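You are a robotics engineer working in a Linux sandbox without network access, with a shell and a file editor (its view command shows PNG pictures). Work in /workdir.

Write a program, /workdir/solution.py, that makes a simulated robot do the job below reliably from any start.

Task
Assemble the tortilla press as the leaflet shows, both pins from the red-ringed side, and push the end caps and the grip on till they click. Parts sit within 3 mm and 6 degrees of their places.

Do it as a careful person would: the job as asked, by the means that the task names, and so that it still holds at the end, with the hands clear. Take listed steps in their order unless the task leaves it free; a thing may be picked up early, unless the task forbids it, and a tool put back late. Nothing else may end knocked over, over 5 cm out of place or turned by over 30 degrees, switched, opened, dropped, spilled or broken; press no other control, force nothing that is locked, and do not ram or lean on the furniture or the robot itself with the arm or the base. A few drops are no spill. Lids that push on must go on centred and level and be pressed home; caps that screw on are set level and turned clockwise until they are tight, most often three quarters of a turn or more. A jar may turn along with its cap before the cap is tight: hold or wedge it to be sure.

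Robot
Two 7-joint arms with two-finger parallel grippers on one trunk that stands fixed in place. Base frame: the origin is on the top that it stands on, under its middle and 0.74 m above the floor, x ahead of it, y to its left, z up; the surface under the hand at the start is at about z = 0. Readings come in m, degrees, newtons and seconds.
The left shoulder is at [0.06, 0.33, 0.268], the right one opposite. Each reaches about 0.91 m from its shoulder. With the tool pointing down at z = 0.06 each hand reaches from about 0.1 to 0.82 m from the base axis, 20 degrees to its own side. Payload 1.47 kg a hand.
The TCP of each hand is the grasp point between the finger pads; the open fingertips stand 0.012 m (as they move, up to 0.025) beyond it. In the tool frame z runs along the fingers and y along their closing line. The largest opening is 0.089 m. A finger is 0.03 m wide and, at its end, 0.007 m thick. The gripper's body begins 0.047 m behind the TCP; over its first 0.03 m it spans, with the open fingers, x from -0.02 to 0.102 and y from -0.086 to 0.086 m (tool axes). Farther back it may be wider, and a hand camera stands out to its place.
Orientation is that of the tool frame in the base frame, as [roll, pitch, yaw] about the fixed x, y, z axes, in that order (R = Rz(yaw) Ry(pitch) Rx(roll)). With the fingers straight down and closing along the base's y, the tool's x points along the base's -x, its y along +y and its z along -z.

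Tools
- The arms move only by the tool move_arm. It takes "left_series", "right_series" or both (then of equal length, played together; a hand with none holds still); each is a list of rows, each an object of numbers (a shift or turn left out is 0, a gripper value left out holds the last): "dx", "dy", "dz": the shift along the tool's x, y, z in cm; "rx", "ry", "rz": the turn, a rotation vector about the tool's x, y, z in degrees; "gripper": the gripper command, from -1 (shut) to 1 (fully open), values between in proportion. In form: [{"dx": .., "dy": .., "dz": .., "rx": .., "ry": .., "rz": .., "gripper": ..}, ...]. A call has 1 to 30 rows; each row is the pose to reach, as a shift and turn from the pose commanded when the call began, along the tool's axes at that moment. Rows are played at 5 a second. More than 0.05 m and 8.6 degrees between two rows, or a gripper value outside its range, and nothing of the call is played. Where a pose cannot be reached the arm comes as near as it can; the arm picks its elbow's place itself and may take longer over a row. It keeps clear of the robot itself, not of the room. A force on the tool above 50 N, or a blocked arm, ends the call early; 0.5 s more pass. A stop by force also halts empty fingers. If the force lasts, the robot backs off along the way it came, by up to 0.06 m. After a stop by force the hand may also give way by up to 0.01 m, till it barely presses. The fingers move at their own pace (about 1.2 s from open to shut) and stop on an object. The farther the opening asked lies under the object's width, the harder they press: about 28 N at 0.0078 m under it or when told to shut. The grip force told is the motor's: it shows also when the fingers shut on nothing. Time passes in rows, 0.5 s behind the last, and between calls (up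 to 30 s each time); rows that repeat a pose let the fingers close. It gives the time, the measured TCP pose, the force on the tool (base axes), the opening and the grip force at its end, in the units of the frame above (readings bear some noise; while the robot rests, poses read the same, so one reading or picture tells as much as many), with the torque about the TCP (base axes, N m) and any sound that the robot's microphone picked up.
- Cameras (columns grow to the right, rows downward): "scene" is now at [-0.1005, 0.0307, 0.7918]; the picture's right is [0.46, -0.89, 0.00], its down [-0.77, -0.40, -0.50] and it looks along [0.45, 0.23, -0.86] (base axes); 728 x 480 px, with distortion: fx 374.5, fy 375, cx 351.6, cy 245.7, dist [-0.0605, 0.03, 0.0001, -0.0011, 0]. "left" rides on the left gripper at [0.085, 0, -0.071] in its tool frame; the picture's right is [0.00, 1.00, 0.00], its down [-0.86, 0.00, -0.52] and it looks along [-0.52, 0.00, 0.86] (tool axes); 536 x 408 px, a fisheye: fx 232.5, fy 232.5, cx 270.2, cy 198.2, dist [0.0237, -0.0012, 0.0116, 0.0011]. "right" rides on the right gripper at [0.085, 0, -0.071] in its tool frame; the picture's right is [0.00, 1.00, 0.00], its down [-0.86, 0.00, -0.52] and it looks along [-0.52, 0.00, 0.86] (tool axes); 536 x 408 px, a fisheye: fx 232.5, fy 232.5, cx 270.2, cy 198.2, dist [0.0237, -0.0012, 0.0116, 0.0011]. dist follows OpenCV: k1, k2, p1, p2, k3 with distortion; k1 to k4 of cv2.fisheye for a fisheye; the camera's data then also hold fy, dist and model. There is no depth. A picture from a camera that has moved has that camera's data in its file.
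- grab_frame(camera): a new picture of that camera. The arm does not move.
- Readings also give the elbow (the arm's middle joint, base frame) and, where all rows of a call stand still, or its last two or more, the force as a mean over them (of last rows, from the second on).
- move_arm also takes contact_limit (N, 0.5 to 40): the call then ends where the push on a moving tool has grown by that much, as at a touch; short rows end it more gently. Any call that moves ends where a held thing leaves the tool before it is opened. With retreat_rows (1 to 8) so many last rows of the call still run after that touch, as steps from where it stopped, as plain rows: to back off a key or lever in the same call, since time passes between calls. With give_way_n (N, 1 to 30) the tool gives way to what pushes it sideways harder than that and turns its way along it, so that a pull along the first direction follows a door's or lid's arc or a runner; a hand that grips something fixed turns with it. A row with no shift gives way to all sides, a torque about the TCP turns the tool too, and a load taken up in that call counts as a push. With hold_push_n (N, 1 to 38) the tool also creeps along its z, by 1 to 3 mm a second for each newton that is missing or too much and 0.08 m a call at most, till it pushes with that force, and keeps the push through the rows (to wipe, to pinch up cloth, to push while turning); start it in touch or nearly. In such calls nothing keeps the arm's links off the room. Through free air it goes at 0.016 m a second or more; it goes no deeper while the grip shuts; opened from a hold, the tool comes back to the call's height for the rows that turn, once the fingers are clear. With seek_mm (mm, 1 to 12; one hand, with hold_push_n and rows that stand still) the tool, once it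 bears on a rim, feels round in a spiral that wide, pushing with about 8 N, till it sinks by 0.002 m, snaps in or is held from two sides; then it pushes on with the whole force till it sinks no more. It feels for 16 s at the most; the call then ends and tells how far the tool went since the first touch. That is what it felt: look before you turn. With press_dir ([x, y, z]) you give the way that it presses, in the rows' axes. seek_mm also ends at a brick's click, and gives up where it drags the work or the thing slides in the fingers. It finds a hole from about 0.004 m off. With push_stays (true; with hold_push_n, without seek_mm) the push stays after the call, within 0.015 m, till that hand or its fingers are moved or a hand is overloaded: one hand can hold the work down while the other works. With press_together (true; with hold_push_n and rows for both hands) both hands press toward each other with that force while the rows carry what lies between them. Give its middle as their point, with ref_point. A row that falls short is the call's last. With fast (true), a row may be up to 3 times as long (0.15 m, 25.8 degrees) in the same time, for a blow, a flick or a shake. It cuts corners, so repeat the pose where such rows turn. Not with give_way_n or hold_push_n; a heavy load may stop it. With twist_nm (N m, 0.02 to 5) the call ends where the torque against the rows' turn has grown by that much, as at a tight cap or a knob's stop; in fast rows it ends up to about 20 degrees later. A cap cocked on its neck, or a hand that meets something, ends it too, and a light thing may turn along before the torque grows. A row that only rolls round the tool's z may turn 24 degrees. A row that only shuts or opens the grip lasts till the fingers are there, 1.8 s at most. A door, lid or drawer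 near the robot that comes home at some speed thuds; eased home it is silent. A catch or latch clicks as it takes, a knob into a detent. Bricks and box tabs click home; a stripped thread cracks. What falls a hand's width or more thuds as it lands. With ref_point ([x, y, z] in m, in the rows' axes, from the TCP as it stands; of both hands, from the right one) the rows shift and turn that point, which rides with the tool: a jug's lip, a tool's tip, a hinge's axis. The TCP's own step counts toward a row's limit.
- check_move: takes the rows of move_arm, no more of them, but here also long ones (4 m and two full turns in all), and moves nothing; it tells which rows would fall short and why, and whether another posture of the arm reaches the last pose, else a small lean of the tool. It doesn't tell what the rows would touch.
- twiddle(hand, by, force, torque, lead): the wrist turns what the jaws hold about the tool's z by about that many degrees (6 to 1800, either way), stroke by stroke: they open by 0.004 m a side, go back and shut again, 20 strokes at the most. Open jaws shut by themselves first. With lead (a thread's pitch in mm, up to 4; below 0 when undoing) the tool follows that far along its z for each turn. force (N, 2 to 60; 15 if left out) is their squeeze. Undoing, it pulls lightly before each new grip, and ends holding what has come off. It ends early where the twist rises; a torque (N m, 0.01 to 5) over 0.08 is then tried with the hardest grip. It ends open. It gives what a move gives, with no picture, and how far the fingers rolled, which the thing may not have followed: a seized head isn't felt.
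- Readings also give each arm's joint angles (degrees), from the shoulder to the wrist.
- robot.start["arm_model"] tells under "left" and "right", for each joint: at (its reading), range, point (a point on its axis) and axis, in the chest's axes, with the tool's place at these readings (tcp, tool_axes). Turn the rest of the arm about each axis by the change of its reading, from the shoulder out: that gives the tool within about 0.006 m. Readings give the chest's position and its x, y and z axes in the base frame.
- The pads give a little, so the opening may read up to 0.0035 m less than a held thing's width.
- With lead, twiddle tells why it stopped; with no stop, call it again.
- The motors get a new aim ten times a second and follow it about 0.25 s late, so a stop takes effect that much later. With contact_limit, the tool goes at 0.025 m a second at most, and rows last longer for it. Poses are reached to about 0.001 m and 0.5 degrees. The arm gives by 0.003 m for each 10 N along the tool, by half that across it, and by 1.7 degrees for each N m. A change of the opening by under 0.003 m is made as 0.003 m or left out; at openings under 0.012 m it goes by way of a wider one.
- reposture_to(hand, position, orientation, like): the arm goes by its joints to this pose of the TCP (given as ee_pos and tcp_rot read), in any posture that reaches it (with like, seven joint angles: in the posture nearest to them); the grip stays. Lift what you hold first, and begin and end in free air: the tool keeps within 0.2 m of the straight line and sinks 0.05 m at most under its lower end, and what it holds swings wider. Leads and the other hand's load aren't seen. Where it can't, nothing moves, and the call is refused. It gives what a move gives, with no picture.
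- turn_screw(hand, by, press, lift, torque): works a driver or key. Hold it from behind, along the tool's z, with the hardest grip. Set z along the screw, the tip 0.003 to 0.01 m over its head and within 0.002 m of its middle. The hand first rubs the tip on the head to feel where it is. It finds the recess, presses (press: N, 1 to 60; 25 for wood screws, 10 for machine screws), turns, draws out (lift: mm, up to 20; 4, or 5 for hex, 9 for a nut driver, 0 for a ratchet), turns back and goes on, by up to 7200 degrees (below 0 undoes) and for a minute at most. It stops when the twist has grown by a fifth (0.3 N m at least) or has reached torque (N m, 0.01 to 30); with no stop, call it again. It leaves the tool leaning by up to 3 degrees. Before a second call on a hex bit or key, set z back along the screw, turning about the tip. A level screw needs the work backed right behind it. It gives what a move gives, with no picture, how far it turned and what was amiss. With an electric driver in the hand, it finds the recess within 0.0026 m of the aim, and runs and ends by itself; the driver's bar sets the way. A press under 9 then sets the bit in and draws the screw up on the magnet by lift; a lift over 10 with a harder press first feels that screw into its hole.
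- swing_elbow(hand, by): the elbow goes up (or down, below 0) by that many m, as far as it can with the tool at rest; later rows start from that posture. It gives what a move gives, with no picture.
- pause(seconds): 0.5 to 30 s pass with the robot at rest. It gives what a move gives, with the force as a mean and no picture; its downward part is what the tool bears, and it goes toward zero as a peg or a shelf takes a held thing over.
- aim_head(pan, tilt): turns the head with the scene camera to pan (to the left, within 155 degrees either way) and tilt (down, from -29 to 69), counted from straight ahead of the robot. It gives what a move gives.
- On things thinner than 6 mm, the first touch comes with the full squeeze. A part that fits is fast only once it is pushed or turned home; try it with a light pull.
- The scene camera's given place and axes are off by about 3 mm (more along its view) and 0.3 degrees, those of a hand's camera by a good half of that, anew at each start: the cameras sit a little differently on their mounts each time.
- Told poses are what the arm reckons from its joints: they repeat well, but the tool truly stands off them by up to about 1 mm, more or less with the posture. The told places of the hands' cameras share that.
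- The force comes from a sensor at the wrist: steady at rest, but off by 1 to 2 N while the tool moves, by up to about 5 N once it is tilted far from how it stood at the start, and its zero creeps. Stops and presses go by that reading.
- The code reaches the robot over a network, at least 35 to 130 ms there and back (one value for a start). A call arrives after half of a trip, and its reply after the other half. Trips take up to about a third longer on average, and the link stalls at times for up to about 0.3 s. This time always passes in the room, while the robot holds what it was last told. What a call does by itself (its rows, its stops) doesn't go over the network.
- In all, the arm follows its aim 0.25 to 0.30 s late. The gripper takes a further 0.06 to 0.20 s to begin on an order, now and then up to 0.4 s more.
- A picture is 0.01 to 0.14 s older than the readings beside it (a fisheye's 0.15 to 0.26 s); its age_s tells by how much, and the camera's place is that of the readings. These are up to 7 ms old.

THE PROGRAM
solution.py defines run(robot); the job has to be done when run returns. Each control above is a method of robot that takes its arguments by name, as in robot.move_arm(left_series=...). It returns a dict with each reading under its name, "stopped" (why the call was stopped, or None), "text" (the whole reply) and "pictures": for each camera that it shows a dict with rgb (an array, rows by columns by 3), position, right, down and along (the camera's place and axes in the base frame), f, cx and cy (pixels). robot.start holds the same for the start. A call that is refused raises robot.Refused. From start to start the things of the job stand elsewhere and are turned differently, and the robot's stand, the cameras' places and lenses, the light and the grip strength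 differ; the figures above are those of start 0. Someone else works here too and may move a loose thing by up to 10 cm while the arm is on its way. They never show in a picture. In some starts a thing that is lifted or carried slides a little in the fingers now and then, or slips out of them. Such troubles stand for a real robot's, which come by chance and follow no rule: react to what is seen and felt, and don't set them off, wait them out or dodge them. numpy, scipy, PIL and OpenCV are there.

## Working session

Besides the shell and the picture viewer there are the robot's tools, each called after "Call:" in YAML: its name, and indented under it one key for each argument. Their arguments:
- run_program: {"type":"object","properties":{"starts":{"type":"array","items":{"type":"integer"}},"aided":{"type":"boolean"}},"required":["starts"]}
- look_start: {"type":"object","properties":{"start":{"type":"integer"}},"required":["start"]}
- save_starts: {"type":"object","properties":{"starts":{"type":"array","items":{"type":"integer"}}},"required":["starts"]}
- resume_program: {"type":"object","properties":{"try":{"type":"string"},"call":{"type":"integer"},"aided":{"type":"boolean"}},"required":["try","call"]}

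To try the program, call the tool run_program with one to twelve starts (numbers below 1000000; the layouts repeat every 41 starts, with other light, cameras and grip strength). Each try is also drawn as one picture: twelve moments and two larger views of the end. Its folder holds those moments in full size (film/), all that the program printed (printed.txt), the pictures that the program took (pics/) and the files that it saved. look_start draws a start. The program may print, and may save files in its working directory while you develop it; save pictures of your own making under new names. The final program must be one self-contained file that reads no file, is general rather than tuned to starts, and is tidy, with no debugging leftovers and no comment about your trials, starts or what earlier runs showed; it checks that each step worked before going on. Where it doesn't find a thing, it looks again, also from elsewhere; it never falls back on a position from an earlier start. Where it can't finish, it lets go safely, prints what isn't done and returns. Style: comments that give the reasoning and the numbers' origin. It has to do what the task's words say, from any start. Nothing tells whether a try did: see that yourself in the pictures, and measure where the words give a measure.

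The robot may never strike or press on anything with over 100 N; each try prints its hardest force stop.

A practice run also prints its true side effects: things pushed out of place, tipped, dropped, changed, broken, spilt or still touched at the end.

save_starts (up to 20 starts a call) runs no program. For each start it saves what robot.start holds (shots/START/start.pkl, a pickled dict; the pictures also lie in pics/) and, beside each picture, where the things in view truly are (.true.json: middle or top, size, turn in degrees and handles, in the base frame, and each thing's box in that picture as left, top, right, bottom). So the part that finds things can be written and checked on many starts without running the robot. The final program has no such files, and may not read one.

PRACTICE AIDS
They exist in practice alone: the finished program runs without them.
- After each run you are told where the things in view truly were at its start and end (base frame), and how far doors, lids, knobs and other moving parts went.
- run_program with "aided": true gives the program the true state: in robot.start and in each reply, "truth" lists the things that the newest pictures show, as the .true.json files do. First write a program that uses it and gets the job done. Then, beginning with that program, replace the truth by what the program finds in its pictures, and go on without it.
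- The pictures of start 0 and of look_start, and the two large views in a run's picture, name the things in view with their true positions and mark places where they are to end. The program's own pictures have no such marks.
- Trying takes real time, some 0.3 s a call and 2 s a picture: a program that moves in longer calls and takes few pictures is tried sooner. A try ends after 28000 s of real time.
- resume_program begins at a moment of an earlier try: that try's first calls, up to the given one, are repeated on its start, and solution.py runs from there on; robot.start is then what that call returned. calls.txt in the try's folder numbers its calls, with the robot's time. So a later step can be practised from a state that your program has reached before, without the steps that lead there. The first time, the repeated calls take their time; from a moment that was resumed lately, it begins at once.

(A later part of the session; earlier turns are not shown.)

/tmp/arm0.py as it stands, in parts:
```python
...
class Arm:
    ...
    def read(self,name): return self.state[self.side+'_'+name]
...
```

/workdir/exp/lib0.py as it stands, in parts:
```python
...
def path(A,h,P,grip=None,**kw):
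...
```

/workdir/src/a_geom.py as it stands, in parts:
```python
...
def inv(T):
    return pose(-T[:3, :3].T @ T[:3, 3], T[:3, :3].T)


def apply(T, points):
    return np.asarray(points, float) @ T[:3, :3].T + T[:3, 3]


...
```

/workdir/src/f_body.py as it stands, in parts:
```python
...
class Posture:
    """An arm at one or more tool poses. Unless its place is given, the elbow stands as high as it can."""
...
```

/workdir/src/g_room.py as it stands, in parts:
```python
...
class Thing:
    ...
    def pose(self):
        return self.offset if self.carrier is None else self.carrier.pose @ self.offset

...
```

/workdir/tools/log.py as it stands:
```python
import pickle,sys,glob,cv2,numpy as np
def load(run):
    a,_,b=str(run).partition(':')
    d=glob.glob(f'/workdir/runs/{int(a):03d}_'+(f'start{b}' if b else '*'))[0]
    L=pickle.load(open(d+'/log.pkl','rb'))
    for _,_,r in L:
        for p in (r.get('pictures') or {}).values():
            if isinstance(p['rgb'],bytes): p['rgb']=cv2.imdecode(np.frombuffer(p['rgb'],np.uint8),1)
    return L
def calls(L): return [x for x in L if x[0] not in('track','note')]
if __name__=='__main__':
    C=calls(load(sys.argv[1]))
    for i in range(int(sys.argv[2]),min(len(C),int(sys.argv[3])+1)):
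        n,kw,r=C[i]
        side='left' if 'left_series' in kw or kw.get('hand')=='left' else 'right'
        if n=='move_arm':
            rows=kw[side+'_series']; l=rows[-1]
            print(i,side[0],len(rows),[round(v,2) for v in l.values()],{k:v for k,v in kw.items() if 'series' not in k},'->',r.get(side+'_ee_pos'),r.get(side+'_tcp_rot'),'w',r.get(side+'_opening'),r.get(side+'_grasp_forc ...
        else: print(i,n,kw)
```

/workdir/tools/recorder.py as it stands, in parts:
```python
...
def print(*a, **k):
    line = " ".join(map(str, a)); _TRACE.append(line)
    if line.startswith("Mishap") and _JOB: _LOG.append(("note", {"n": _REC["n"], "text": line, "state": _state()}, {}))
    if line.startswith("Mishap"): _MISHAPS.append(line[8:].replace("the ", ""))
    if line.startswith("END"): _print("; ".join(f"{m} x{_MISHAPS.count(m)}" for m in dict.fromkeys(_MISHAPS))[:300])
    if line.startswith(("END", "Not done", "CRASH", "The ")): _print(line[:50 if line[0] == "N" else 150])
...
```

```bash
cd /workdir; cat src/k_job.py
```

```text
# ----------------------------------------------------------------------------
# The job
# ----------------------------------------------------------------------------

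class Job:
    def __init__(self, robot):
        self.link, self.room = Link(robot), Room()
        self.arms = {side: Arm(self.link, self.room, side) for side in SHOULDER}
        for side, arm in self.arms.items():
            arm.other = self.arms[OTHER[side]]
        self.sight, self.planner = Sight(self.link, self.room, self.arms), Planner(self.room)

    def pick(self, arm, part, G, seat):
        """Grips the part and lifts it. Gives False, with the hand empty, if it lies otherwise than planned."""
        kind, planned, seated = part.kind, part.pose, part.carrier is not None
        for _ in range(3):
            before = part.pose
            arm.go(pose(HOVER) @ part.pose @ G, kind.opening, [part.pose @ G])
            picture = self.sight.look(arm.side)
            if self.sight.track_lying(part, picture) is False:
                self.sight.find(part, picture)
                return False
            if np.any(np.greater(gap(planned, part.pose), (0.015, 15))):
                return False
            if np.all(np.less(gap(before, part.pose), (0.004, 4))):
                break
        # If the grip fails, the part is searched anew; a small one on the press can't have gone far.
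        part.inspected = seated and kind not in LARGE
        if not arm.descend(part.pose @ G, 6):
            raise Mishap(f"the fingers met something on their way down to the {part.name}")
        width = arm.grip()
        # The lever's bar is 11.4 mm wide and 15 mm high, so the jaws tell if it has fallen on its side.
        # On the press it may also lie on an edge; it settles on a face when it is laid on the table.
        rolled = kind is LEVERS and 14.2 * MM < width < (21 if seated else 17) * MM
        if abs(width - kind.width) > 2.2 * MM and not rolled:
            raise Mishap(f"the fingers didn't close on the {part.name}")
        arm.load, part.inspected, part.bound, part.home = part, True, False, None if seated else part.pose
        part.put(part.pose, arm)
        # What is already on the press has to come off the way that it went on.
        if seated and not arm.line(moved(arm.pose, seat.outward(self.room.base.pose)), 0.004, contact_limit=8):
            self.leave(arm, self.room.base)
            raise Mishap(f"the {part.name} doesn't come off the press")
        arm.lift(0.045)
        if rolled and not seated:
            self.roll_over(arm)
        return arm.load is part

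    def roll_over(self, arm):
        """No hand can turn the lever by a right angle close to the table. So it is passed to the other
        hand, which lays it down upright."""
        lever, taker = arm.load, arm.other
        lever.put(lever.pose @ shift(z=-2.3 * MM), arm)
        giving, taking, T = self.planner.handover(arm.side, lever)
        arm.go(giving)
        taker.go(taking @ shift(z=-0.05), LEVERS.opening + 6 * MM)
        if not taker.line(taking, 0.005, contact_limit=6) or abs(taker.grip() - LEVERS.width) > 2.2 * MM:
            taker.release(LEVERS.opening + 6 * MM)
            taker.line(taking @ shift(z=-0.05))
            raise Mishap("the other hand didn't get hold of the lever")
        arm.release(LEVERS.opening + 6 * MM)
        taker.load, lever.home = lever, None
        lever.put(T, taker)
        arm.line(giving @ shift(z=-0.05))
        self.lay(taker, self.planner.resting_place(taker.side, lever))
        lever.inspected = False

    def leave(self, arm, carrier=None):
        part = arm.load
        arm.release(part.kind.opening)
        part.put(part.pose, carrier)
        arm.lift(0.045)

    def lay(self, arm, place):
        """Lays what the hand holds on the table."""
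        part = arm.load
        arm.go(pose(HOVER) @ place @ inv(part.offset))
        part.inspected = self.sight.track_load(arm, self.sight.look(arm.side))
        self.lower(arm, place)
        self.leave(arm)
        part.put(place)

    def lower(self, arm, place):
        """Lowers the load till its weight is off the hand and it presses with some 3 N, for which the arm
        gives by up to 4 mm. Tells how far above its place it stopped. A mere brush may stop it too, so it
        goes on once more; a lever that has tipped in the fingers is then pressed level, which takes 4 N."""
        goal = place @ inv(arm.load.offset)
        near, below = pose(0.006 * UP) @ goal, pose(-0.004 * UP) @ goal
        for limit in {PLATES: (7, 7), LEVERS: (4, 9)}.get(arm.load.kind, (4, 4)):
            arm.follow(steps(arm.pose, near, 0.005) + steps(near, below, 0.002), contact_limit=limit)
            height = arm.load.pose[2, 3] - place[2, 3]
            if height < 0.003:
                break
        return height

    def fetch(self, part, seat):
        """Gets the part into a hand that can bring it to its seat."""
        self.inspect_base()
        if isinstance(part.carrier, Arm):
            if part.bound:
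                return part.carrier
            self.recover(lay_down=True)
        for _ in range(6):
            if not part.inspected:
                self.sight.inspect(part)
            ways, holds = self.planner.direct(part, seat), self.planner.holds(part)
            # Grey on grey, the lever's ends don't show well on the press; on the table they do.
            by_table = not ways or part.kind is LEVERS and part.carrier is not None
            if by_table or ways[0][0] > 2:
                aside = self.planner.lay_aside(part, seat, holds[:8]) if holds else None
                if aside and (by_table or aside[0] + (3 if part.kind is PINS else 1) < ways[0][0]):
                    _, side, G, place = aside
                    if self.pick(self.arms[side], part, G, seat):
                        self.lay(self.arms[side], place)
                    continue
            if not ways:
                part.inspected = part.carrier is not None
                self.make_reachable()
                raise Mishap(f"no hand can take the {part.name} to its place")
            _, side, G = ways[0]
            if self.pick(self.arms[side], part, G, seat):
                part.bound = True
                return self.arms[side]
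        raise Mishap(f"the {part.name} couldn't be taken up")

    def inspect_base(self):
        """After a search, the base's place is only roughly known. A disc in the hand would hide it."""
        if not self.room.base.inspected:
            self.recover(lay_down=any(part.carrier in self.arms.values() for part in self.room.parts[:2]))
            self.sight.inspect(self.room.base)

    def measure_base(self, picture):
        if self.sight.track_base(picture) is False:
            self.sight.find(self.room.base, picture)
            raise Mishap("the base wasn't where it had been")

    def present(self, arm, seat):
        way = seat.way(self.room.base.pose) @ inv(arm.load.offset)
        arm.go(way[0], then=way[1:])
        self.align(arm, seat)

    def align(self, arm, seat):
        """Brings the load to the stand-off before its seat. Load and press are measured in the same
        picture, so that the errors of the arm and the camera's place cancel."""
        part, lever = arm.load, self.room.parts[2]
        for _ in range(4):
            picture = self.sight.look(arm.side)
            if self.sight.track_load(arm, picture) is False:
                raise Mishap(f"the {part.name} doesn't sit in the fingers as it should")
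            self.measure_base(picture)
            press = self.room.base.pose
            if part.kind is GRIPS:
                # The lever has play on its pin, so the grip is lined up with the lever itself.
                lever.offset = flat(*lever.offset[:2, 3], yaw_of(lever.offset), LEVER_SEAT.pose[2, 3])
                self.sight.track(lever, picture, (0.5, 0.5, 0, 0, 0, 0.7), (1, 1, 0, 0, 0, 3))
                press = lever.pose @ inv(LEVER_SEAT.pose)
            goal = seat.way(press)[1] @ inv(part.offset)
            distance, angle = gap(arm.pose, goal)
            if not arm.descend(goal, 5):
                raise Mishap(f"the {part.name} met something before its place")
            if distance < 0.003 and angle < 2:
                break

    def let_go(self, arm, seat):
        """Leaves the load on the press and looks from above whether it stays in its seat."""
        part, base = arm.load, self.room.base
        self.leave(arm, base)
        part.put(base.pose @ seat.pose, base)
        picture = self.sight.look(arm.side)
        self.measure_base(picture)
        if not self.sight.track(part, picture, (1.5, 1.5, 0, 0, 0, 1), (6, 6, 0, 0, 0, 5)):
            self.sight.find(part, picture)
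            raise Mishap(f"the {part.name} didn't stay on the press")
        if not seat.holds(part):
            raise Mishap(f"the {part.name} isn't quite in its place")

    def lay_in(self, part, seat):
        """Liner, plate and lever are lowered into their seats. If a lug or an eye lands on an ear,
        it is tried 2 mm (1 degree about the dish's middle) to either side."""
        base, aim = self.room.base, seat
        arm = self.fetch(part, seat)
        self.present(arm, seat)
        for turned in (1, -1, None):
            arm.way_out = arm.pose
            if self.lower(arm, base.pose @ aim.pose) < 0.003:
                return self.let_go(arm, seat)
            arm.draw_back()
            if turned:
                aim = seat.at(turn("z", turned) @ seat.pose)
                self.align(arm, aim)
        raise Mishap(f"the {part.name} stopped above its seat")

    def slide(self, arm, seat, force, beyond):
        """Pushes the load along its axis to its seat. Tells by how much it stopped short."""
        place = self.room.base.pose @ seat.pose
        inward = -unit(seat.outward(self.room.base.pose))
        if arm.way_out is None:
            arm.way_out = arm.pose
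        arm.line(moved(place, beyond * inward) @ inv(arm.load.offset), 0.004, contact_limit=force)
        return (place - arm.measured @ arm.load.offset)[:3, 3] @ inward

    def insert_pin(self, pin, k):
        """A pin slides in loosely; 5 N is less than moves the press. The camera looks down on its tip and
        tells its height least well, so a tip that meets the ear is tried higher and lower."""
        hinged, seat = self.room.parts[1 + k], PIN_SEATS[k]
        if pin.carrier is not self.room.base and not SEATS[1 + k].holds(hinged):
            self.recover(lay_down=True)
            self.lay_in(hinged, SEATS[1 + k])
        arm, aim, blocked = self.fetch(pin, seat), seat, 0
        self.present(arm, seat)
        for tipped in (2.5, -2.5, 5, 8, None):
            short = self.slide(arm, aim, 5, 0.001)
            # Under 30 mm short, the tip is through the hinged part, and only has to find the far ear's hole.
            if 0.003 < short < 0.03:
                short = self.slide(arm, aim, 7, 0.002)
            if short < 0.003:
                return self.let_go(arm, seat)
            arm.draw_back()
            # 35 to 55 mm short, the tip is through the ear, and it is the hinged part that is in its way.
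            blocked += 0.035 < short < 0.055
            if blocked == 2:
                self.recover(lay_down=True)
                self.lay_in(hinged, SEATS[1 + k])
                break
            if tipped:
                aim = seat.at(seat.pose @ turn("y", tipped))
                self.align(arm, aim)
        raise Mishap("the pin didn't go through")

    def track_pin(self, pin, k, picture):
        """In its ears, a pin can only have slid along them."""
        guesses = ((self.room.base.pose @ PIN_SEATS[k].pose @ shift(out * MM), 8, 0.1) for out in range(0, 25, 5))
        return self.sight.track(pin, picture, (2, 0.5, 0.3, 0, 0, 0.5), (6, 0.5, 0.3, 0, 0, 2), guesses=guesses)

    def put_cap(self, pin, cap, k):
        """The cap goes on up to its catch and then takes the loose pin along for the last 2 mm. If the pin
        has gone farther, the cap isn't on and would fall off; it is then tried higher and lower."""
        seat = CAP_SEATS[k]
        for raised in (0, 0.8, -0.8):
            if not PIN_SEATS[k].holds(pin):
                self.recover(lay_down=True)
                self.insert_pin(pin, k)
            arm, aim = self.fetch(cap, seat), seat.at(shift(z=raised * MM) @ seat.pose)
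            self.present(arm, aim)
            short = self.slide(arm, aim, 5, 0)
            seen = self.track_pin(pin, k, self.sight.look(arm.side))
            if seen and short + (pin.offset - PIN_SEATS[k].pose)[0, 3] < 0.006:
                return self.let_go(arm, seat)
            arm.draw_back()
            self.track_pin(pin, k, self.sight.look(arm.side))
        raise Mishap("the cap didn't go onto the pin")

    def worker(self, tools, opening):
        """The arm and the one of these tool poses at the press that suit each other best."""
        ways = [(cost + 0.5 * gap(arm.pose, self.room.base.pose @ G)[0], arm, G) for arm in self.arms.values()
                for cost, G in zip(self.planner.working(arm.side, tools, opening), tools)]
        cost, arm, G = min(ways, key=lambda way: way[0])
        if not np.isfinite(cost):
            self.make_reachable()
            raise Mishap("no hand reaches its place at the press")
        return arm, G

    def click_cap(self, pin, cap, tools):
        """The cap's catch takes more force than would push the press away, so one hand squeezes
        the pin's head and the cap together."""
        base = self.room.base
        self.inspect_base()
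        arm, G = self.worker(tools, OPEN)
        arm.go(pose(0.7 * HOVER) @ base.pose @ G, OPEN, [base.pose @ G])
        picture = self.sight.look(arm.side)
        self.measure_base(picture)
        for part in (pin, cap):
            self.sight.track(part, picture, (1.5, 0.5, 0.3, 0, 0, 0.5), (6, 0.5, 0.3, 0, 0, 2))
        head, end = pin.offset[0, 3] + PIN.high[0], cap.offset[0, 3] + CAP.low[0]
        if not arm.descend(base.pose @ shift((head + end) / 2) @ G, 4):
            raise Mishap("the jaws didn't go over the pin and its cap")
        self.link.heard = ""
        length = arm.grip()
        # The pair may have play between the ears; it is left with the pin's head against its ear.
        arm.line(base.pose @ shift(-0.001) @ G, 0.002)
        arm.release(OPEN)
        arm.lift(0.05)
        # Clicked together they measure 81.3 mm in the jaws, loose 2 mm more.
        if "snap" not in self.link.heard and not 0.0795 < length < 0.0822:
            raise Mishap("the cap didn't click")

    def push_grip(self, grip):
        """The grip clicks at 16 N and the press slides at 9 N, so the other hand holds it by an ear."""
        base, lever, seat = self.room.base, self.room.parts[2], GRIP_SEAT
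        arm = self.fetch(grip, seat)
        holder = arm.other
        costs = self.planner.holding(arm.side, base.pose @ seat.pose @ inv(grip.offset))[0]
        if not np.isfinite(costs.min()):
            raise Mishap("the other hand can't hold the press")
        G = HOLDS[costs.argmin()]
        self.present(arm, seat)
        holder.go(pose(HOVER) @ base.pose @ G, HOLD_OPENING)
        self.measure_base(self.sight.look(holder.side))
        if not holder.descend(base.pose @ G, 6):
            raise Mishap("the fingers met something on their way down to the ear")
        holder.grip()
        # The spigot's taper catches the grip from 2 mm off; if it doesn't, the grip is tried all round that.
        for across, up in ((0, 0), (0, 2.5), (0, -2.5), (2.5, 1), (-2.5, 1), (0, 5)):
            aim = seat.at(shift(across * MM, 0, up * MM) @ seat.pose)
            self.align(arm, aim)
            if self.slide(arm, aim.at(lever.offset @ inv(LEVER_SEAT.pose) @ aim.pose), 8, -0.045) < 0.05:
                break
            arm.draw_back()
        else:
            raise Mishap("the grip didn't go onto the lever")
        if self.slide(arm, seat, 10, -0.006) > 0.012:
            raise Mishap("the grip sticks on the lever")
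        # Both arms give by some 0.5 mm for each newton, so the hand aims well beyond the seat.
        self.link.heard = ""
        for beyond in (0.012, 0.016, 0.020, 0.025):
            self.slide(arm, seat, 28, beyond)
            if "snap" in self.link.heard or arm.push > 27:
                break
        arm.ease()
        if "snap" not in self.link.heard:
            raise Mishap("the grip didn't click")
        arm.release(grip.kind.opening)
        grip.put(base.pose @ seat.pose, base)
        holder.release(HOLD_OPENING)
        holder.lift(0.06)
        arm.lift(0.06)

    def askew(self, part, seat, picture):
        """How far a hinged part's middle lies to the side of its place."""
        if not self.sight.track(part, picture, (1.5, 1.5, 0, 0, 0, 1), (6, 3, 0, 0, 0, 5)):
            raise Mishap(f"the {part.name} doesn't show in its place")
        return abs(apply(part.offset, part.kind.middle)[0] - apply(seat.pose, part.kind.middle)[0])

    def true_up(self, *hinged):
        """Plate and lever have some degrees of play on their pins. The finished press is looked over, and a
        part that is off by over half of the 3 mm allowed is gripped and drawn straight."""
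        base = self.room.base
        for _ in range(4):
            self.inspect_base()
            picture = self.sight.view(apply(base.pose, BASE.hull), UP, 0.15)
            if picture is None:
                raise Mishap("no hand gets a view of the press")
            self.measure_base(picture)
            off, part, seat = max(((self.askew(*pair, picture), *pair) for pair in hinged), key=lambda item: item[0])
            if off < 1.6 * MM:
                return
            arm, G = self.worker([seat.pose @ G for G in part.kind.grasps], part.kind.opening)
            arm.go(pose(HOVER) @ base.pose @ G, part.kind.opening, [base.pose @ G])
            picture = self.sight.look(arm.side)
            self.measure_base(picture)
            self.askew(part, seat, picture)
            start = part.pose @ inv(seat.pose) @ G
            if not arm.descend(start, 6):
                raise Mishap(f"the fingers met something on their way down to the {part.name}")
            arm.grip()
            # Only the swing is undone: along the press, the pin holds the part.
            along = apply(inv(base.pose), start[:3, 3])[1] - G[1, 3]
            arm.line(base.pose @ shift(0, along) @ G, 0.002)
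            arm.release(part.kind.opening)
            part.put(base.pose @ seat.pose, base)
            arm.lift(0.06)
        raise Mishap("the plate or the lever doesn't stay straight")

    def make_reachable(self):
        """Draws the press to where the arms get at both its hinges and at the lever's end. That can be done
        as long as the lever's pin isn't in the jaws' way."""
        if self.room.parts[5].carrier:
            return
        for thing in [self.room.base] + self.room.parts:
            if not thing.inspected:
                self.sight.inspect(thing)
        for _ in range(3):
            way = self.planner.work_place()
            if way is None:
                return
            side, G, places = way
            arm, base = self.arms[side], self.room.base
            arm.go(pose(1.5 * HOVER) @ base.pose @ G, TOW_OPENING, np.array(places[::3]) @ G)
            self.measure_base(self.sight.look(side))
            goal = base.pose @ G
            if not arm.descend(goal, 6):
                raise Mishap("the fingers met something on their way down to the base")
            arm.grip()
            arm.follow([goal @ inv(G) @ inv(places[0]) @ T @ G for T in places[1:] + places[-1:]])
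            place = arm.measured @ inv(G)
            base.put(flat(*place[:2, 3], yaw_of(place)))
            arm.release(TOW_OPENING)
            arm.lift(0.075)
            base.inspected = False
            picture = self.sight.view(apply(base.pose, BASE.hull), UP, 0.14) or self.sight.look(side)
            base.inspected = bool(self.sight.track_base(picture))
            self.inspect_base()
            self.sight.track(self.room.parts[1], picture, (1.5, 1.5, 0, 0, 0, 1), (6, 6, 0, 0, 0, 3))

    def recover(self, lay_down):
        """Gets both hands out of the work. A load stays in its hand, unless it is to be gripped anew."""
        for arm in sorted(self.arms.values(), key=lambda arm: arm.load is None):
            if arm.load is None and (arm.gripping or arm.opening < 0.02):
                arm.release(max(arm.opening + 14 * MM, 0.035))
            elif arm.load and not arm.draw_back():
                self.leave(arm, self.room.base)
            if arm.pose[2, 3] < 0.11:
                arm.lift(0.12 - arm.pose[2, 3])
        for arm in self.arms.values():
            if arm.met is not None:
                spot, arm.met = arm.met, None
                self.sight.review(spot)
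            if arm.load and lay_down:
                self.lay(arm, self.planner.resting_place(arm.side, arm.load))

    def attempt(self, step, *arguments):
        for count in range(8):
            try:
                if count:
                    self.recover(lay_down=count % 2 == 0)
                return step(*arguments)
            except Mishap as mishap:
                print("Mishap:", mishap)
                trouble = mishap
        raise trouble

    def assemble(self):
        liner, plate, lever, grip, *small = self.room.parts
        tasks = [("find the parts", self.sight.survey), ("lay in the liner", self.lay_in, liner, LINER_SEAT),
                 ("lay on the plate", self.lay_in, plate, PLATE_SEAT), ("place the press", self.make_reachable)]
        for k, hinge in enumerate(("plate", "lever")):
            pin, cap = small[k], small[2 + k]
            tasks += [("lay in the lever", self.lay_in, lever, LEVER_SEAT)] * k
            tasks += [(f"pin the {hinge}", self.insert_pin, pin, k),
                      (f"cap the {hinge}'s pin", self.put_cap, pin, cap, k),
                      (f"click the {hinge}'s cap", self.click_cap, pin, cap, SQUEEZES[k])]
        tasks += [("push on the grip", self.push_grip, grip),
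                  ("true up the plate and the lever", self.true_up, (plate, PLATE_SEAT), (grip, GRIP_SEAT))]
        for k, (_, *step) in enumerate(tasks):
            try:
                self.attempt(*step)
            except Mishap:
                print("Not done:", ", ".join(task[0] for task in tasks[k:]))
                with contextlib.suppress(Mishap):
                    self.attempt(self.recover, True)
                return
        print("Done: the press is assembled.")


def run(robot):
    Job(robot).assemble()
```

```bash
cd /workdir; export OMP_NUM_THREADS=1 OPENBLAS_NUM_THREADS=1; sed -n '176,330p' runs/033_start148/trace.txt | grep -v "track\|lim=" | cut -c1-200; python3 tools/log.py 33:148 286 304 j | grep -v grab | sed 's/\[[^]]*\] {[^}]*} ->//' | cut -c1-200;  python3 tools/log.py 33:148 385 408 j | grep -v grab | sed 's/\[[^]]*\] {[^}]*} ->//' | cut -c1-200
```

```text
#284 t=419.9 lay right
   lowered to -0.1
#290 t=430.6 pick grip right lean 0 at (103.8 166.5 11.0 | 0.0 0.0 135.0)
#296 t=438.4 present right
   swing {'hand': 'right', 'by': 0.029347473054100896} [60.7, -32.5, 15.9, 139.7, 9.0, 71.8, -63.6]
Mishap: the left arm has no free way
#305 t=451.3 recover 
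#306 t=457.5 present right
Mishap: the left arm has no free way
#311 t=463.3 recover 
#312 t=468.2 lay right
   lowered to -0.7
#318 t=478.2 pick grip right lean 0 at (104.5 166.3 11.0 | 0.0 0.0 134.8)
#324 t=485.9 present right
Mishap: the left arm has no free way
#332 t=498.0 recover 
#333 t=502.7 present right
Mishap: the left arm has no free way
#338 t=508.4 recover 
#339 t=513.7 lay right
   lowered to -0.4
#345 t=523.9 pick grip right lean 0 at (104.9 166.1 11.0 | 0.0 0.0 134.9)
#351 t=532.0 present right
Mishap: the left arm has no free way
#359 t=543.9 recover 
#360 t=549.7 present right
Mishap: the left arm has no free way
#365 t=555.1 recover 
#366 t=561.2 lay right
   lowered to -0.5
#372 t=571.2 pick grip right lean 0 at (105.2 166.5 11.0 | 0.0 0.0 135.1)
#378 t=579.0 present right
Mishap: the left arm has no free way
#386 t=591.2 recover 
#387 t=595.9 present right
   short by 45.3
   short by 6.4
   short by -1.6
#414 t=640.4 true_up 
   swing {'hand': 'left', 'by': 0.032507454867382705} [67.8, -21.4, -32.5, 149.3, -21.1, 47.3, -117.8]
   askew plate 0.1 (-0.0 0.3 0.0 | 0.0 0.0 0.3)
   askew grip 1.4 (-0.5 1.3 0.0 | 0.0 0.0 -0.2)
Done: the press is assembled.
END calls=419 t=648.4 cpu=85
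286 r 8  [0.1425, 0.1277, 0.0802] [180.0, -11.8, 135.1] w 0.0227 27.6 F [0.3, -0.2, 0.2] 424.4   [25.8, 14.9, 50.5, 134.8, -2.4, 29.7, -58.3]
288 r 15  [0.1426, 0.129, 0.0305] [180.0, -12.4, 134.7] w 0.0227 27.8 F [0.6, -0.1, 1.5] 428.1 stopped in row 15 (right hand): the force on the tool change  [33.0, 23.1, 41.8, 135.3, -11.3, 21.7, -52.
289 r 1  [0.1426, 0.129, 0.0304] [180.0, -12.4, 134.7] w 0.0365 0.0 F [0.6, 0.3, 0.7] 429.3   [33.0, 23.1, 41.8, 135.3, -11.3, 21.7, -52.8]
290 r 4  [0.1423, 0.1282, 0.0748] [180.0, -12.3, 134.7] w 0.0365 0.1 F [0.4, 0.2, 0.6] 430.6   [25.7, 16.0, 50.4, 135.2, -3.2, 28.3, -57.6]
291 r 3  [0.1398, 0.1299, 0.0776] [-180.0, 0.1, 135.1] w 0.0365 0.1 F [0.4, 0.1, 0.5] 431.8   [38.5, 17.1, 42.2, 127.9, -17.8, 40.6, -42.0]
293 r 12  [0.1395, 0.1313, 0.0275] [-180.0, 0.0, 135.1] w 0.0365 0.0 F [0.3, 0.2, 0.3] 434.9   [42.9, 24.6, 36.7, 128.0, -26.0, 34.7, -36.2]
294 r 1  [0.1395, 0.1312, 0.0276] [-180.0, 0.0, 135.1] w 0.0227 28.2 F [0.2, 0.0, 0.9] 436.3   [42.9, 24.6, 36.7, 128.0, -26.0, 34.7, -36.2]
295 r 1  [0.1395, 0.1313, 0.0276] [-180.0, 0.0, 135.1] w 0.0227 28.4 F [0.7, 0.1, 0.8] 437.0   [42.9, 24.6, 36.7, 128.0, -26.0, 34.7, -36.2]
296 r 4  [0.1393, 0.1316, 0.0728] [-180.0, 0.1, 135.1] w 0.0227 27.9 F [-0.1, 0.0, 0.3] 438.4   [38.9, 18.2, 41.8, 127.6, -18.9, 40.2, -41.2]
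297 r 7  [0.1142, -0.015, 0.262] [179.8, -0.2, 135.1] w 0.0227 28.0 F [-0.3, 0.0, 0.5] 440.5   [40.3, -37.7, 31.9, 139.2, 19.7, 74.7, -73.8]
298 swing_elbow {'hand': 'right', 'by': 0.029347473054100896}
299 r 6  [0.2242, -0.0553, 0.2624] [-179.9, 0.0, 90.6] w 0.0227 27.6 F [0.4, 0.3, 0.3] 443.4   [44.3, -31.6, 12.2, 139.6, 6.8, 71.6, -37.9]
300 r 6  [0.3118, -0.1326, 0.2618] [-179.7, 0.0, 45.9] w 0.0227 28.5 F [0.3, 0.2, 0.2] 445.1   [28.2, -31.1, 8.0, 139.7, 4.7, 71.3, -12.3]
301 r 6  [0.2511, -0.1793, 0.1117] [-179.7, 0.0, 46.1] w 0.0227 27.4 F [0.4, 0.0, 0.0] 446.9   [30.5, -38.1, 9.0, 170.0, 7.8, 48.1, -13.8]
303 r 9  [0.2501, -0.1789, 0.0793] [-179.7, 0.1, 46.1] w 0.0227 27.8 F [0.3, 0.1, 0.4] 449.6   [30.7, -31.5, 9.8, 172.5, 8.5, 39.0, -13.7]
386 r 3  [0.2502, -0.1796, 0.0794] [-179.5, 0.0, 45.0] w 0.0227 28.0 F [0.2, 0.0, 0.4] 591.2   [18.4, -33.4, 24.9, 172.1, 21.6, 40.9, -22.1]
387 r 4  [0.2502, -0.18, 0.12] [-179.5, 0.3, 45.1] w 0.0227 27.7 F [0.6, 0.0, 0.2] 595.9   [18.2, -41.5, 22.5, 168.6, 19.2, 52.5, -21.6]
388 r 2  [0.2493, -0.1788, 0.114] [-179.6, 0.3, 45.1] w 0.0227 28.4 F [0.3, -0.1, 0.4] 596.9   [18.5, -40.5, 23.0, 169.2, 19.6, 51.0, -21.4]
390 r 9  [0.251, -0.1809, 0.0791] [179.9, 0.2, 45.1] w 0.0227 28.1 F [0.6, 0.3, 0.4] 599.9   [18.4, -33.3, 25.0, 172.0, 20.7, 40.8, -21.4]
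392 r 3  [0.2503, -0.1798, 0.0792] [179.9, 0.2, 45.1] w 0.0227 28.1 F [0.5, 0.0, 0.2] 601.6   [18.6, -33.4, 25.2, 172.1, 20.9, 40.8, -21.2]
393 l 8  [-0.0417, 0.6149, 0.3358] [179.9, -2.6, 48.1] w 0.0348 0.0 F [0.0, -0.2, -0.3] 606.1   [-86.7, -37.5, -17.3, 130.8, -8.4, 84.1, -51.9]
394 l 8  [0.0843, 0.5758, 0.387] [179.6, -5.3, -11.2] w 0.0348 0.1 F [-0.3, -0.3, -0.2] 608.3   [-66.1, -43.8, -13.4, 125.9, -3.9, 97.2, -87.5]
395 l 8  [0.176, 0.5122, 0.4232] [179.5, -4.5, -70.1] w 0.0348 0.1 F [-0.3, -0.5, -0.4] 610.4   [-43.1, -43.8, -9.1, 119.3, -2.7, 106.8, -120.4]
396 l 8  [0.2412, 0.4329, 0.4459] [179.8, 1.1, -128.8] w 0.0348 0.0 F [-0.3, -0.4, -0.4] 612.6   [-22.7, -45.7, -2.7, 117.3, -2.7, 107.4, -154.2]
397 l 8  [0.323, 0.3476, 0.3855] [-179.7, 5.5, -172.9] w 0.0348 0.1 F [-0.2, -0.5, -0.1] 614.8   [21.3, -46.9, -13.8, 128.7, -11.5, 91.8, -162.5]
398 l 8  [0.4186, 0.2031, 0.2431] [-179.8, 9.1, 157.7] w 0.0348 0.1 F [-0.3, -0.1, -0.1] 616.9   [41.3, -26.4, -20.0, 140.7, -10.4, 55.6, -174.5]
399 l 7  [0.434, 0.0474, 0.1365] [180.0, 12.1, 135.5] w 0.0348 0.1 F [-0.3, -0.4, -0.1] 618.9   [128.3, -11.6, -91.8, 136.4, -18.3, 32.4, -174.7]
401 l 14  [0.4336, 0.0502, 0.0808] [-179.9, 12.1, 135.1] w 0.0348 0.1 F [-0.2, -0.3, -0.2] 622.6   [142.8, -25.9, -108.8, 136.5, -46.0, 30.1, -156.0]
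402 l 1  [0.4331, 0.0506, 0.0805] [-179.9, 12.2, 135.1] w 0.0208 27.9 F [-0.5, 0.2, 0.1] 624.0   [142.5, -25.9, -108.7, 136.7, -46.0, 30.0, -156.1]
403 l 1  [0.4331, 0.0506, 0.0806] [-179.9, 12.2, 135.1] w 0.0208 27.8 F [-0.2, 0.2, 0.2] 624.7   [142.5, -25.9, -108.7, 136.7, -46.0, 30.0, -156.0]
405 r 3  [0.2497, -0.1804, 0.0801] [-179.8, -0.2, 45.5] w 0.0227 28.1 F [0.2, 0.6, 0.4] 626.3   [19.0, -34.0, 24.6, 172.4, 21.1, 40.9, -22.0]
406 r 7  [0.2655, -0.1635, 0.0798] [-179.8, -0.1, 45.5] w 0.0227 27.7 F [0.0, 0.2, 0.0] 628.3   [17.0, -27.5, 26.3, 168.2, 19.6, 38.3, -20.5]
407 r 11  [0.2921, -0.1344, 0.08] [-179.8, -0.1, 45.0] w 0.0227 27.8 F [-0.1, 0.3, -0.4] 631.1   [13.4, -18.2, 29.2, 161.1, 15.4, 35.8, -16.2]
408 r 6  [0.2978, -0.1281, 0.0769] [-179.7, 1.5, 44.9] w 0.0227 27.8 F [-11.8, -12.6, 3.5] 632.8  snap [11.9, -14.7, 30.3, 158.4, 12.7, 36.5, -14.0]
```

View /workdir/runs/033_start148/film.png

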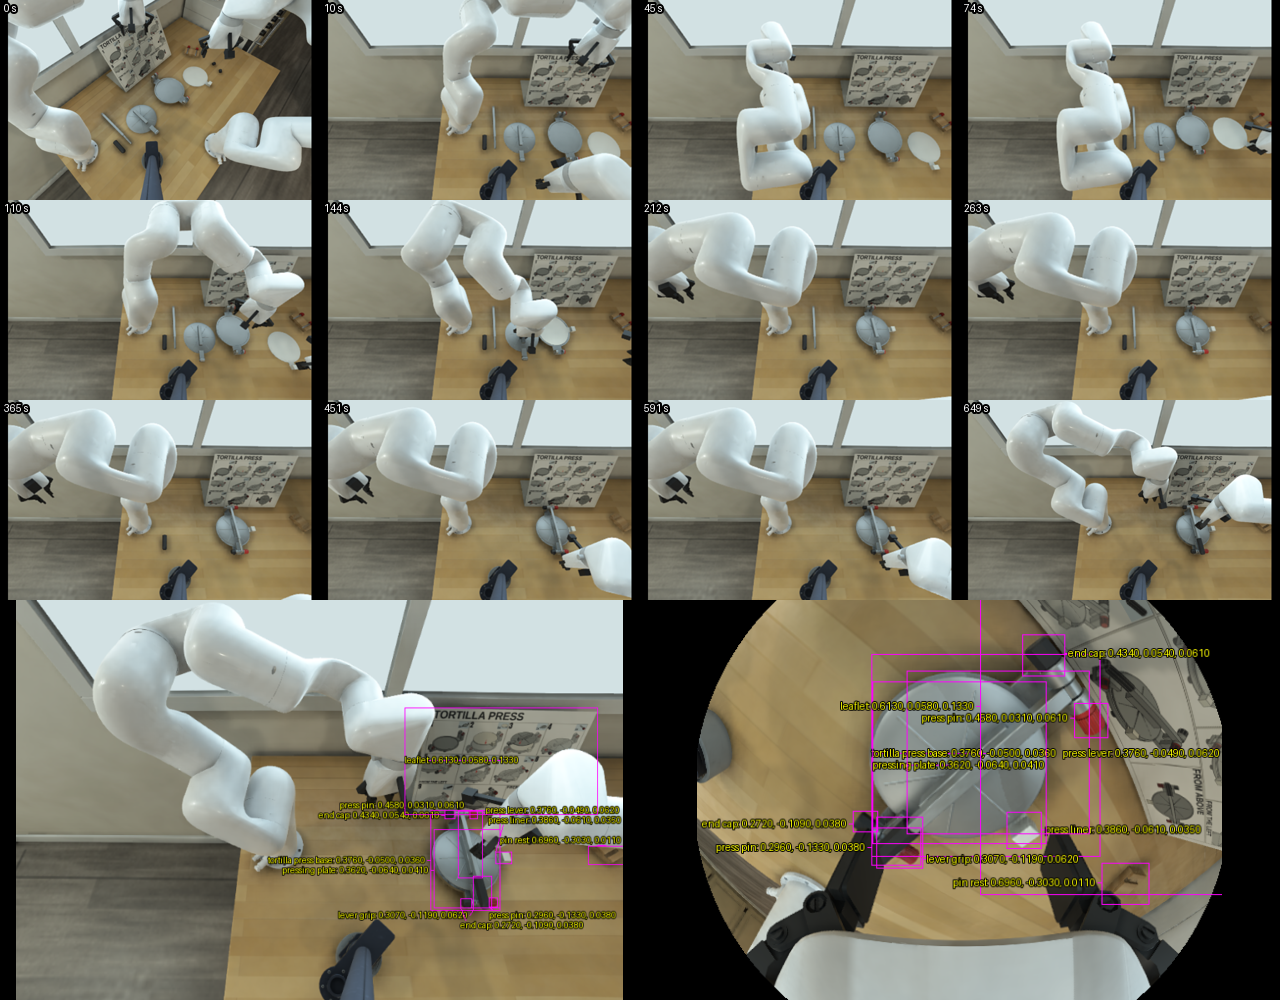

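```bash
cd /workdir; export OMP_NUM_THREADS=1 OPENBLAS_NUM_THREADS=1; cat > tools/elb.py <<'E'
import sys,glob,pickle; sys.path.insert(0,'/workdir/tools')
from log import *
for f in sorted(glob.glob('/workdir/src/*.py')): exec(open(f).read())
RUN,side,a,b=sys.argv[1:5]
F,half,L=pickle.load(open('/tmp/walls.pkl','rb'))[RUN]; wall=lambda p: half[1]-apply(inv(F),p)[...,1]
for n,(name,kw,r) in list(enumerate(calls(load(RUN))))[int(a):int(b)+1]:
    if side+'_series' in kw or kw.get('hand')==side:
        T=pose(r[side+'_ee_pos'],Rotation.from_euler('xyz',r[side+'_tcp_rot'],True).as_matrix()); P=Posture(side,T)
        print(n,name[:5],len(kw.get(side+'_series',[])),np.round(T[:3,3],2),'span %.2f roll %.0f gap %.3f nat %.3f astray %.3f'%(P.span[0],P.roll[0],wall(np.array(r[side+'_elbow']))-.09,wall(P.elbow[0])-.09,np.linalg.norm(P.elbow[0]-r[side+'_elbow'])),np.round(r[side+'_joint angles']))
E
python3 tools/elb.py 033:103 left 328 356; echo; python3 tools/elb.py 033:144 left 342 385
```

```text
328 swing 0 [0.06 0.12 0.1 ] span 0.19 roll 157 gap 0.162 nat 0.129 astray 0.049 [ 79. -37.  16. 170.   7.  54. 148.]
329 move_ 2 [0.03 0.14 0.08] span 0.18 roll 177 gap 0.170 nat 0.135 astray 0.064 [ 81. -34.  24. 171.  14.  54. 164.]
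330 move_ 1 [0.03 0.14 0.08] span 0.18 roll 176 gap 0.170 nat 0.134 astray 0.064 [ 81. -35.  24. 171.  14.  54. 164.]
332 move_ 12 [0.03 0.14 0.03] span 0.17 roll 176 gap 0.213 nat 0.187 astray 0.046 [ 78. -21.  27. 173.  15.  39. 165.]
333 move_ 1 [0.03 0.14 0.03] span 0.17 roll 176 gap 0.213 nat 0.187 astray 0.046 [ 78. -21.  27. 173.  15.  39. 165.]
334 move_ 1 [0.03 0.14 0.03] span 0.17 roll 176 gap 0.213 nat 0.187 astray 0.046 [ 78. -21.  27. 173.  15.  39. 165.]
335 move_ 4 [0.03 0.14 0.08] span 0.18 roll 176 gap 0.172 nat 0.138 astray 0.060 [ 81. -34.  23. 171.  14.  54. 164.]
336 move_ 2 [0.04 0.1  0.11] span 0.24 roll 168 gap 0.193 nat 0.160 astray 0.055 [ 77. -28.  22. 161.   7.  60. 158.]
337 move_ 2 [0.06 0.06 0.15] span 0.29 roll 159 gap 0.211 nat 0.182 astray 0.043 [ 73. -23.  21. 150.   1.  66. 152.]
338 move_ 2 [0.09 0.02 0.19] span 0.34 roll 150 gap 0.224 nat 0.202 astray 0.032 [ 71. -18.  20. 140.  -5.  71. 144.]
339 move_ 2 [0.11 0.01 0.21] span 0.36 roll 138 gap 0.220 nat 0.200 astray 0.027 [ 73. -18.  16. 137.  -9.  73. 133.]
340 move_ 2 [0.13 0.03 0.22] span 0.33 roll 123 gap 0.201 nat 0.178 astray 0.031 [ 74. -25.  13. 143. -12.  70. 118.]
341 move_ 2 [0.15 0.04 0.22] span 0.30 roll 106 gap 0.176 nat 0.155 astray 0.028 [ 76. -32.   9. 148. -14.  66. 102.]
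342 move_ 2 [0.16 0.06 0.23] span 0.28 roll 87 gap 0.146 nat 0.138 astray 0.010 [ 79. -40.   2. 153. -17.  64.  86.]
343 move_ 2 [0.18 0.07 0.24] span 0.25 roll 66 gap 0.116 nat 0.130 astray 0.017 [ 81. -49.  -4. 158. -20.  64.  69.]
344 move_ 2 [0.19 0.09 0.24] span 0.24 roll 42 gap 0.083 nat 0.140 astray 0.065 [ 84. -57. -12. 160. -24.  65.  52.]
345 swing 0 [0.19 0.09 0.24] span 0.24 roll 41 gap 0.083 nat 0.140 astray 0.065 [ 84. -57. -12. 160. -24.  65.  52.]
346 move_ 2 [0.2  0.11 0.25] span 0.23 roll 15 gap 0.058 nat 0.166 astray 0.119 [ 85. -64. -19. 161. -26.  68.  35.]
347 swing 0 [0.2  0.11 0.25] span 0.23 roll 15 gap 0.104 nat 0.165 astray 0.065 [ 74. -62. -11. 162. -17.  65.  26.]
348 move_ 2 [0.21 0.13 0.26] span 0.23 roll -11 gap 0.082 nat 0.201 astray 0.125 [ 76. -68. -18. 162. -20.  69.  10.]
349 swing 0 [0.21 0.13 0.26] span 0.23 roll -11 gap 0.150 nat 0.201 astray 0.053 [ 62. -64.  -8. 162.  -7.  66.  -2.]
350 move_ 2 [0.22 0.15 0.26] span 0.24 roll -38 gap 0.129 nat 0.242 astray 0.114 [ 65. -67. -16. 160. -10.  71. -18.]
351 swing 0 [0.22 0.15 0.26] span 0.24 roll -37 gap 0.186 nat 0.241 astray 0.056 [ 53. -64.  -8. 160.  -0.  70. -28.]
352 move_ 2 [0.22 0.15 0.25] span 0.24 roll -57 gap 0.163 nat 0.258 astray 0.096 [ 57. -63. -15. 160.  -3.  71. -41.]
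353 move_ 2 [0.21 0.14 0.22] span 0.23 roll -73 gap 0.143 nat 0.254 astray 0.112 [ 62. -60. -20. 162.  -5.  67. -54.]
354 swing 0 [0.21 0.14 0.22] span 0.23 roll -73 gap 0.210 nat 0.253 astray 0.044 [ 48. -57.  -8. 162.   7.  67. -65.]
355 move_ 2 [0.21 0.13 0.19] span 0.23 roll -87 gap 0.190 nat 0.244 astray 0.054 [ 53. -51. -12. 164.   5.  63. -78.]
356 move_ 2 [0.21 0.13 0.17] span 0.22 roll -101 gap 0.175 nat 0.234 astray 0.059 [ 58. -44. -15. 164.   4.  59. -90.]

342 move_ 2 [0.26 0.3  0.21] span 0.25 roll -158 gap 0.379 nat 0.352 astray 0.037 [  -4.  -50.    7.  159.    8.   79. -164.]
343 move_ 2 [0.25 0.27 0.19] span 0.24 roll -162 gap 0.337 nat 0.320 astray 0.020 [  10.  -49.    4.  160.    6.   77. -165.]
344 move_ 2 [0.23 0.23 0.18] span 0.23 roll -165 gap 0.291 nat 0.285 astray 0.006 [  25.  -48.    2.  163.    4.   74. -166.]
345 move_ 2 [0.21 0.2  0.16] span 0.22 roll -169 gap 0.242 nat 0.250 astray 0.008 [  40.  -46.   -2.  164.    1.   72. -167.]
346 move_ 2 [0.18 0.18 0.15] span 0.21 roll -171 gap 0.194 nat 0.215 astray 0.021 [  55.  -45.   -6.  166.   -2.   68. -168.]
347 move_ 2 [0.15 0.16 0.13] span 0.20 roll -174 gap 0.153 nat 0.184 astray 0.033 [  69.  -43.   -9.  167.   -5.   66. -169.]
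348 move_ 2 [0.12 0.14 0.12] span 0.20 roll -177 gap 0.121 nat 0.160 astray 0.044 [  84.  -41.  -13.  169.   -9.   63. -170.]
349 move_ 2 [0.08 0.14 0.1 ] span 0.19 roll 180 gap 0.102 nat 0.143 astray 0.054 [  99.  -39.  -18.  170.  -12.   60. -170.]
350 move_ 2 [0.05 0.14 0.09] span 0.19 roll 177 gap 0.095 nat 0.134 astray 0.063 [ 114.  -36.  -22.  171.  -16.   57. -171.]
351 move_ 2 [0.03 0.14 0.08] span 0.18 roll 176 gap 0.097 nat 0.133 astray 0.066 [ 121.  -35.  -25.  171.  -18.   55. -172.]
353 move_ 12 [0.03 0.14 0.03] span 0.17 roll 177 gap 0.149 nat 0.186 astray 0.063 [ 129.  -23.  -36.  173.  -23.   41. -169.]
354 move_ 1 [0.03 0.14 0.03] span 0.17 roll 177 gap 0.149 nat 0.186 astray 0.063 [ 129.  -23.  -36.  173.  -23.   41. -169.]
355 move_ 1 [0.03 0.14 0.03] span 0.17 roll 177 gap 0.149 nat 0.186 astray 0.063 [ 129.  -23.  -36.  173.  -23.   41. -169.]
356 move_ 4 [0.03 0.14 0.08] span 0.18 roll 176 gap 0.089 nat 0.135 astray 0.084 [ 127.  -36.  -31.  171.  -22.   55. -168.]
357 move_ 2 [0.03 0.14 0.12] span 0.20 roll 176 gap 0.055 nat 0.104 astray 0.096 [ 126.  -44.  -27.  167.  -20.   68. -168.]
358 move_ 2 [0.03 0.14 0.08] span 0.18 roll 176 gap 0.077 nat 0.131 astray 0.101 [ 130.  -38.  -35.  170.  -25.   58. -165.]
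359 move_ 1 [0.03 0.14 0.08] span 0.18 roll 176 gap 0.078 nat 0.131 astray 0.101 [ 130.  -38.  -35.  170.  -25.   58. -165.]
361 move_ 14 [0.03 0.14 0.03] span 0.17 roll 177 gap 0.145 nat 0.187 astray 0.073 [ 133.  -24.  -40.  173.  -26.   41. -167.]
362 move_ 1 [0.03 0.14 0.03] span 0.17 roll 176 gap 0.144 nat 0.186 astray 0.073 [ 132.  -24.  -40.  173.  -26.   41. -167.]
363 move_ 4 [0.03 0.14 0.08] span 0.18 roll 176 gap 0.085 nat 0.136 astray 0.096 [ 130.  -37.  -35.  171.  -25.   56. -166.]
364 move_ 2 [0.03 0.14 0.08] span 0.18 roll 176 gap 0.078 nat 0.131 astray 0.098 [ 129.  -38.  -34.  171.  -25.   58. -166.]
366 move_ 12 [0.03 0.14 0.03] span 0.17 roll 176 gap 0.144 nat 0.185 astray 0.072 [ 132.  -24.  -39.  173.  -26.   41. -167.]
367 move_ 1 [0.03 0.14 0.03] span 0.17 roll 176 gap 0.144 nat 0.185 astray 0.072 [ 132.  -24.  -39.  173.  -26.   41. -167.]
368 move_ 1 [0.03 0.14 0.03] span 0.17 roll 176 gap 0.144 nat 0.185 astray 0.072 [ 132.  -24.  -39.  173.  -26.   41. -167.]
369 move_ 4 [0.03 0.14 0.08] span 0.18 roll 176 gap 0.082 nat 0.135 astray 0.098 [ 130.  -37.  -35.  171.  -25.   56. -166.]
370 move_ 2 [0.05 0.13 0.08] span 0.19 roll -179 gap 0.089 nat 0.154 astray 0.099 [ 124.  -35.  -37.  169.  -24.   56. -160.]
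371 move_ 2 [0.07 0.12 0.08] span 0.20 roll -173 gap 0.095 nat 0.169 astray 0.100 [ 119.  -34.  -39.  168.  -23.   55. -154.]
372 move_ 2 [0.1  0.12 0.08] span 0.20 roll -168 gap 0.099 nat 0.184 astray 0.102 [ 113.  -32.  -41.  167.  -22.   53. -148.]
373 move_ 2 [0.13 0.11 0.08] span 0.21 roll -163 gap 0.100 nat 0.196 astray 0.109 [ 109.  -32.  -44.  166.  -22.   53. -142.]
374 move_ 2 [0.15 0.12 0.08] span 0.22 roll -158 gap 0.104 nat 0.207 astray 0.110 [ 103.  -31.  -46.  165.  -21.   52. -136.]
375 swing 0 [0.15 0.12 0.08] span 0.22 roll -158 gap 0.157 nat 0.207 astray 0.053 [  85.  -25.  -25.  165.   -7.   49. -147.]
376 move_ 2 [0.18 0.12 0.08] span 0.22 roll -153 gap 0.162 nat 0.217 astray 0.055 [  80.  -24.  -28.  164.   -6.   48. -141.]
377 move_ 2 [0.21 0.13 0.08] span 0.22 roll -147 gap 0.167 nat 0.224 astray 0.058 [  75.  -24.  -29.  164.   -5.   46. -135.]
378 move_ 2 [0.22 0.14 0.08] span 0.23 roll -144 gap 0.169 nat 0.228 astray 0.059 [  72.  -24.  -30.  164.   -5.   46. -132.]
380 move_ 16 [0.22 0.13 0.03] span 0.22 roll -147 gap 0.194 nat 0.227 astray 0.033 [  77.  -12.  -34.  166.    3.   32. -138.]
381 move_ 1 [0.22 0.14 0.03] span 0.21 roll -147 gap 0.193 nat 0.227 astray 0.034 [  77.  -12.  -34.  166.    3.   32. -138.]
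382 move_ 4 [0.22 0.14 0.08] span 0.22 roll -144 gap 0.171 nat 0.228 astray 0.057 [  72.  -23.  -30.  164.   -4.   44. -132.]
383 move_ 7 [0.3  0.23 0.19] span 0.25 roll -115 gap 0.210 nat 0.293 astray 0.091 [ 44. -44. -23. 158. -12.  65. -99.]
384 move_ 7 [0.32 0.33 0.28] span 0.32 roll -90 gap 0.270 nat 0.344 astray 0.094 [ 26. -47. -19. 144. -14.  82. -75.]
```

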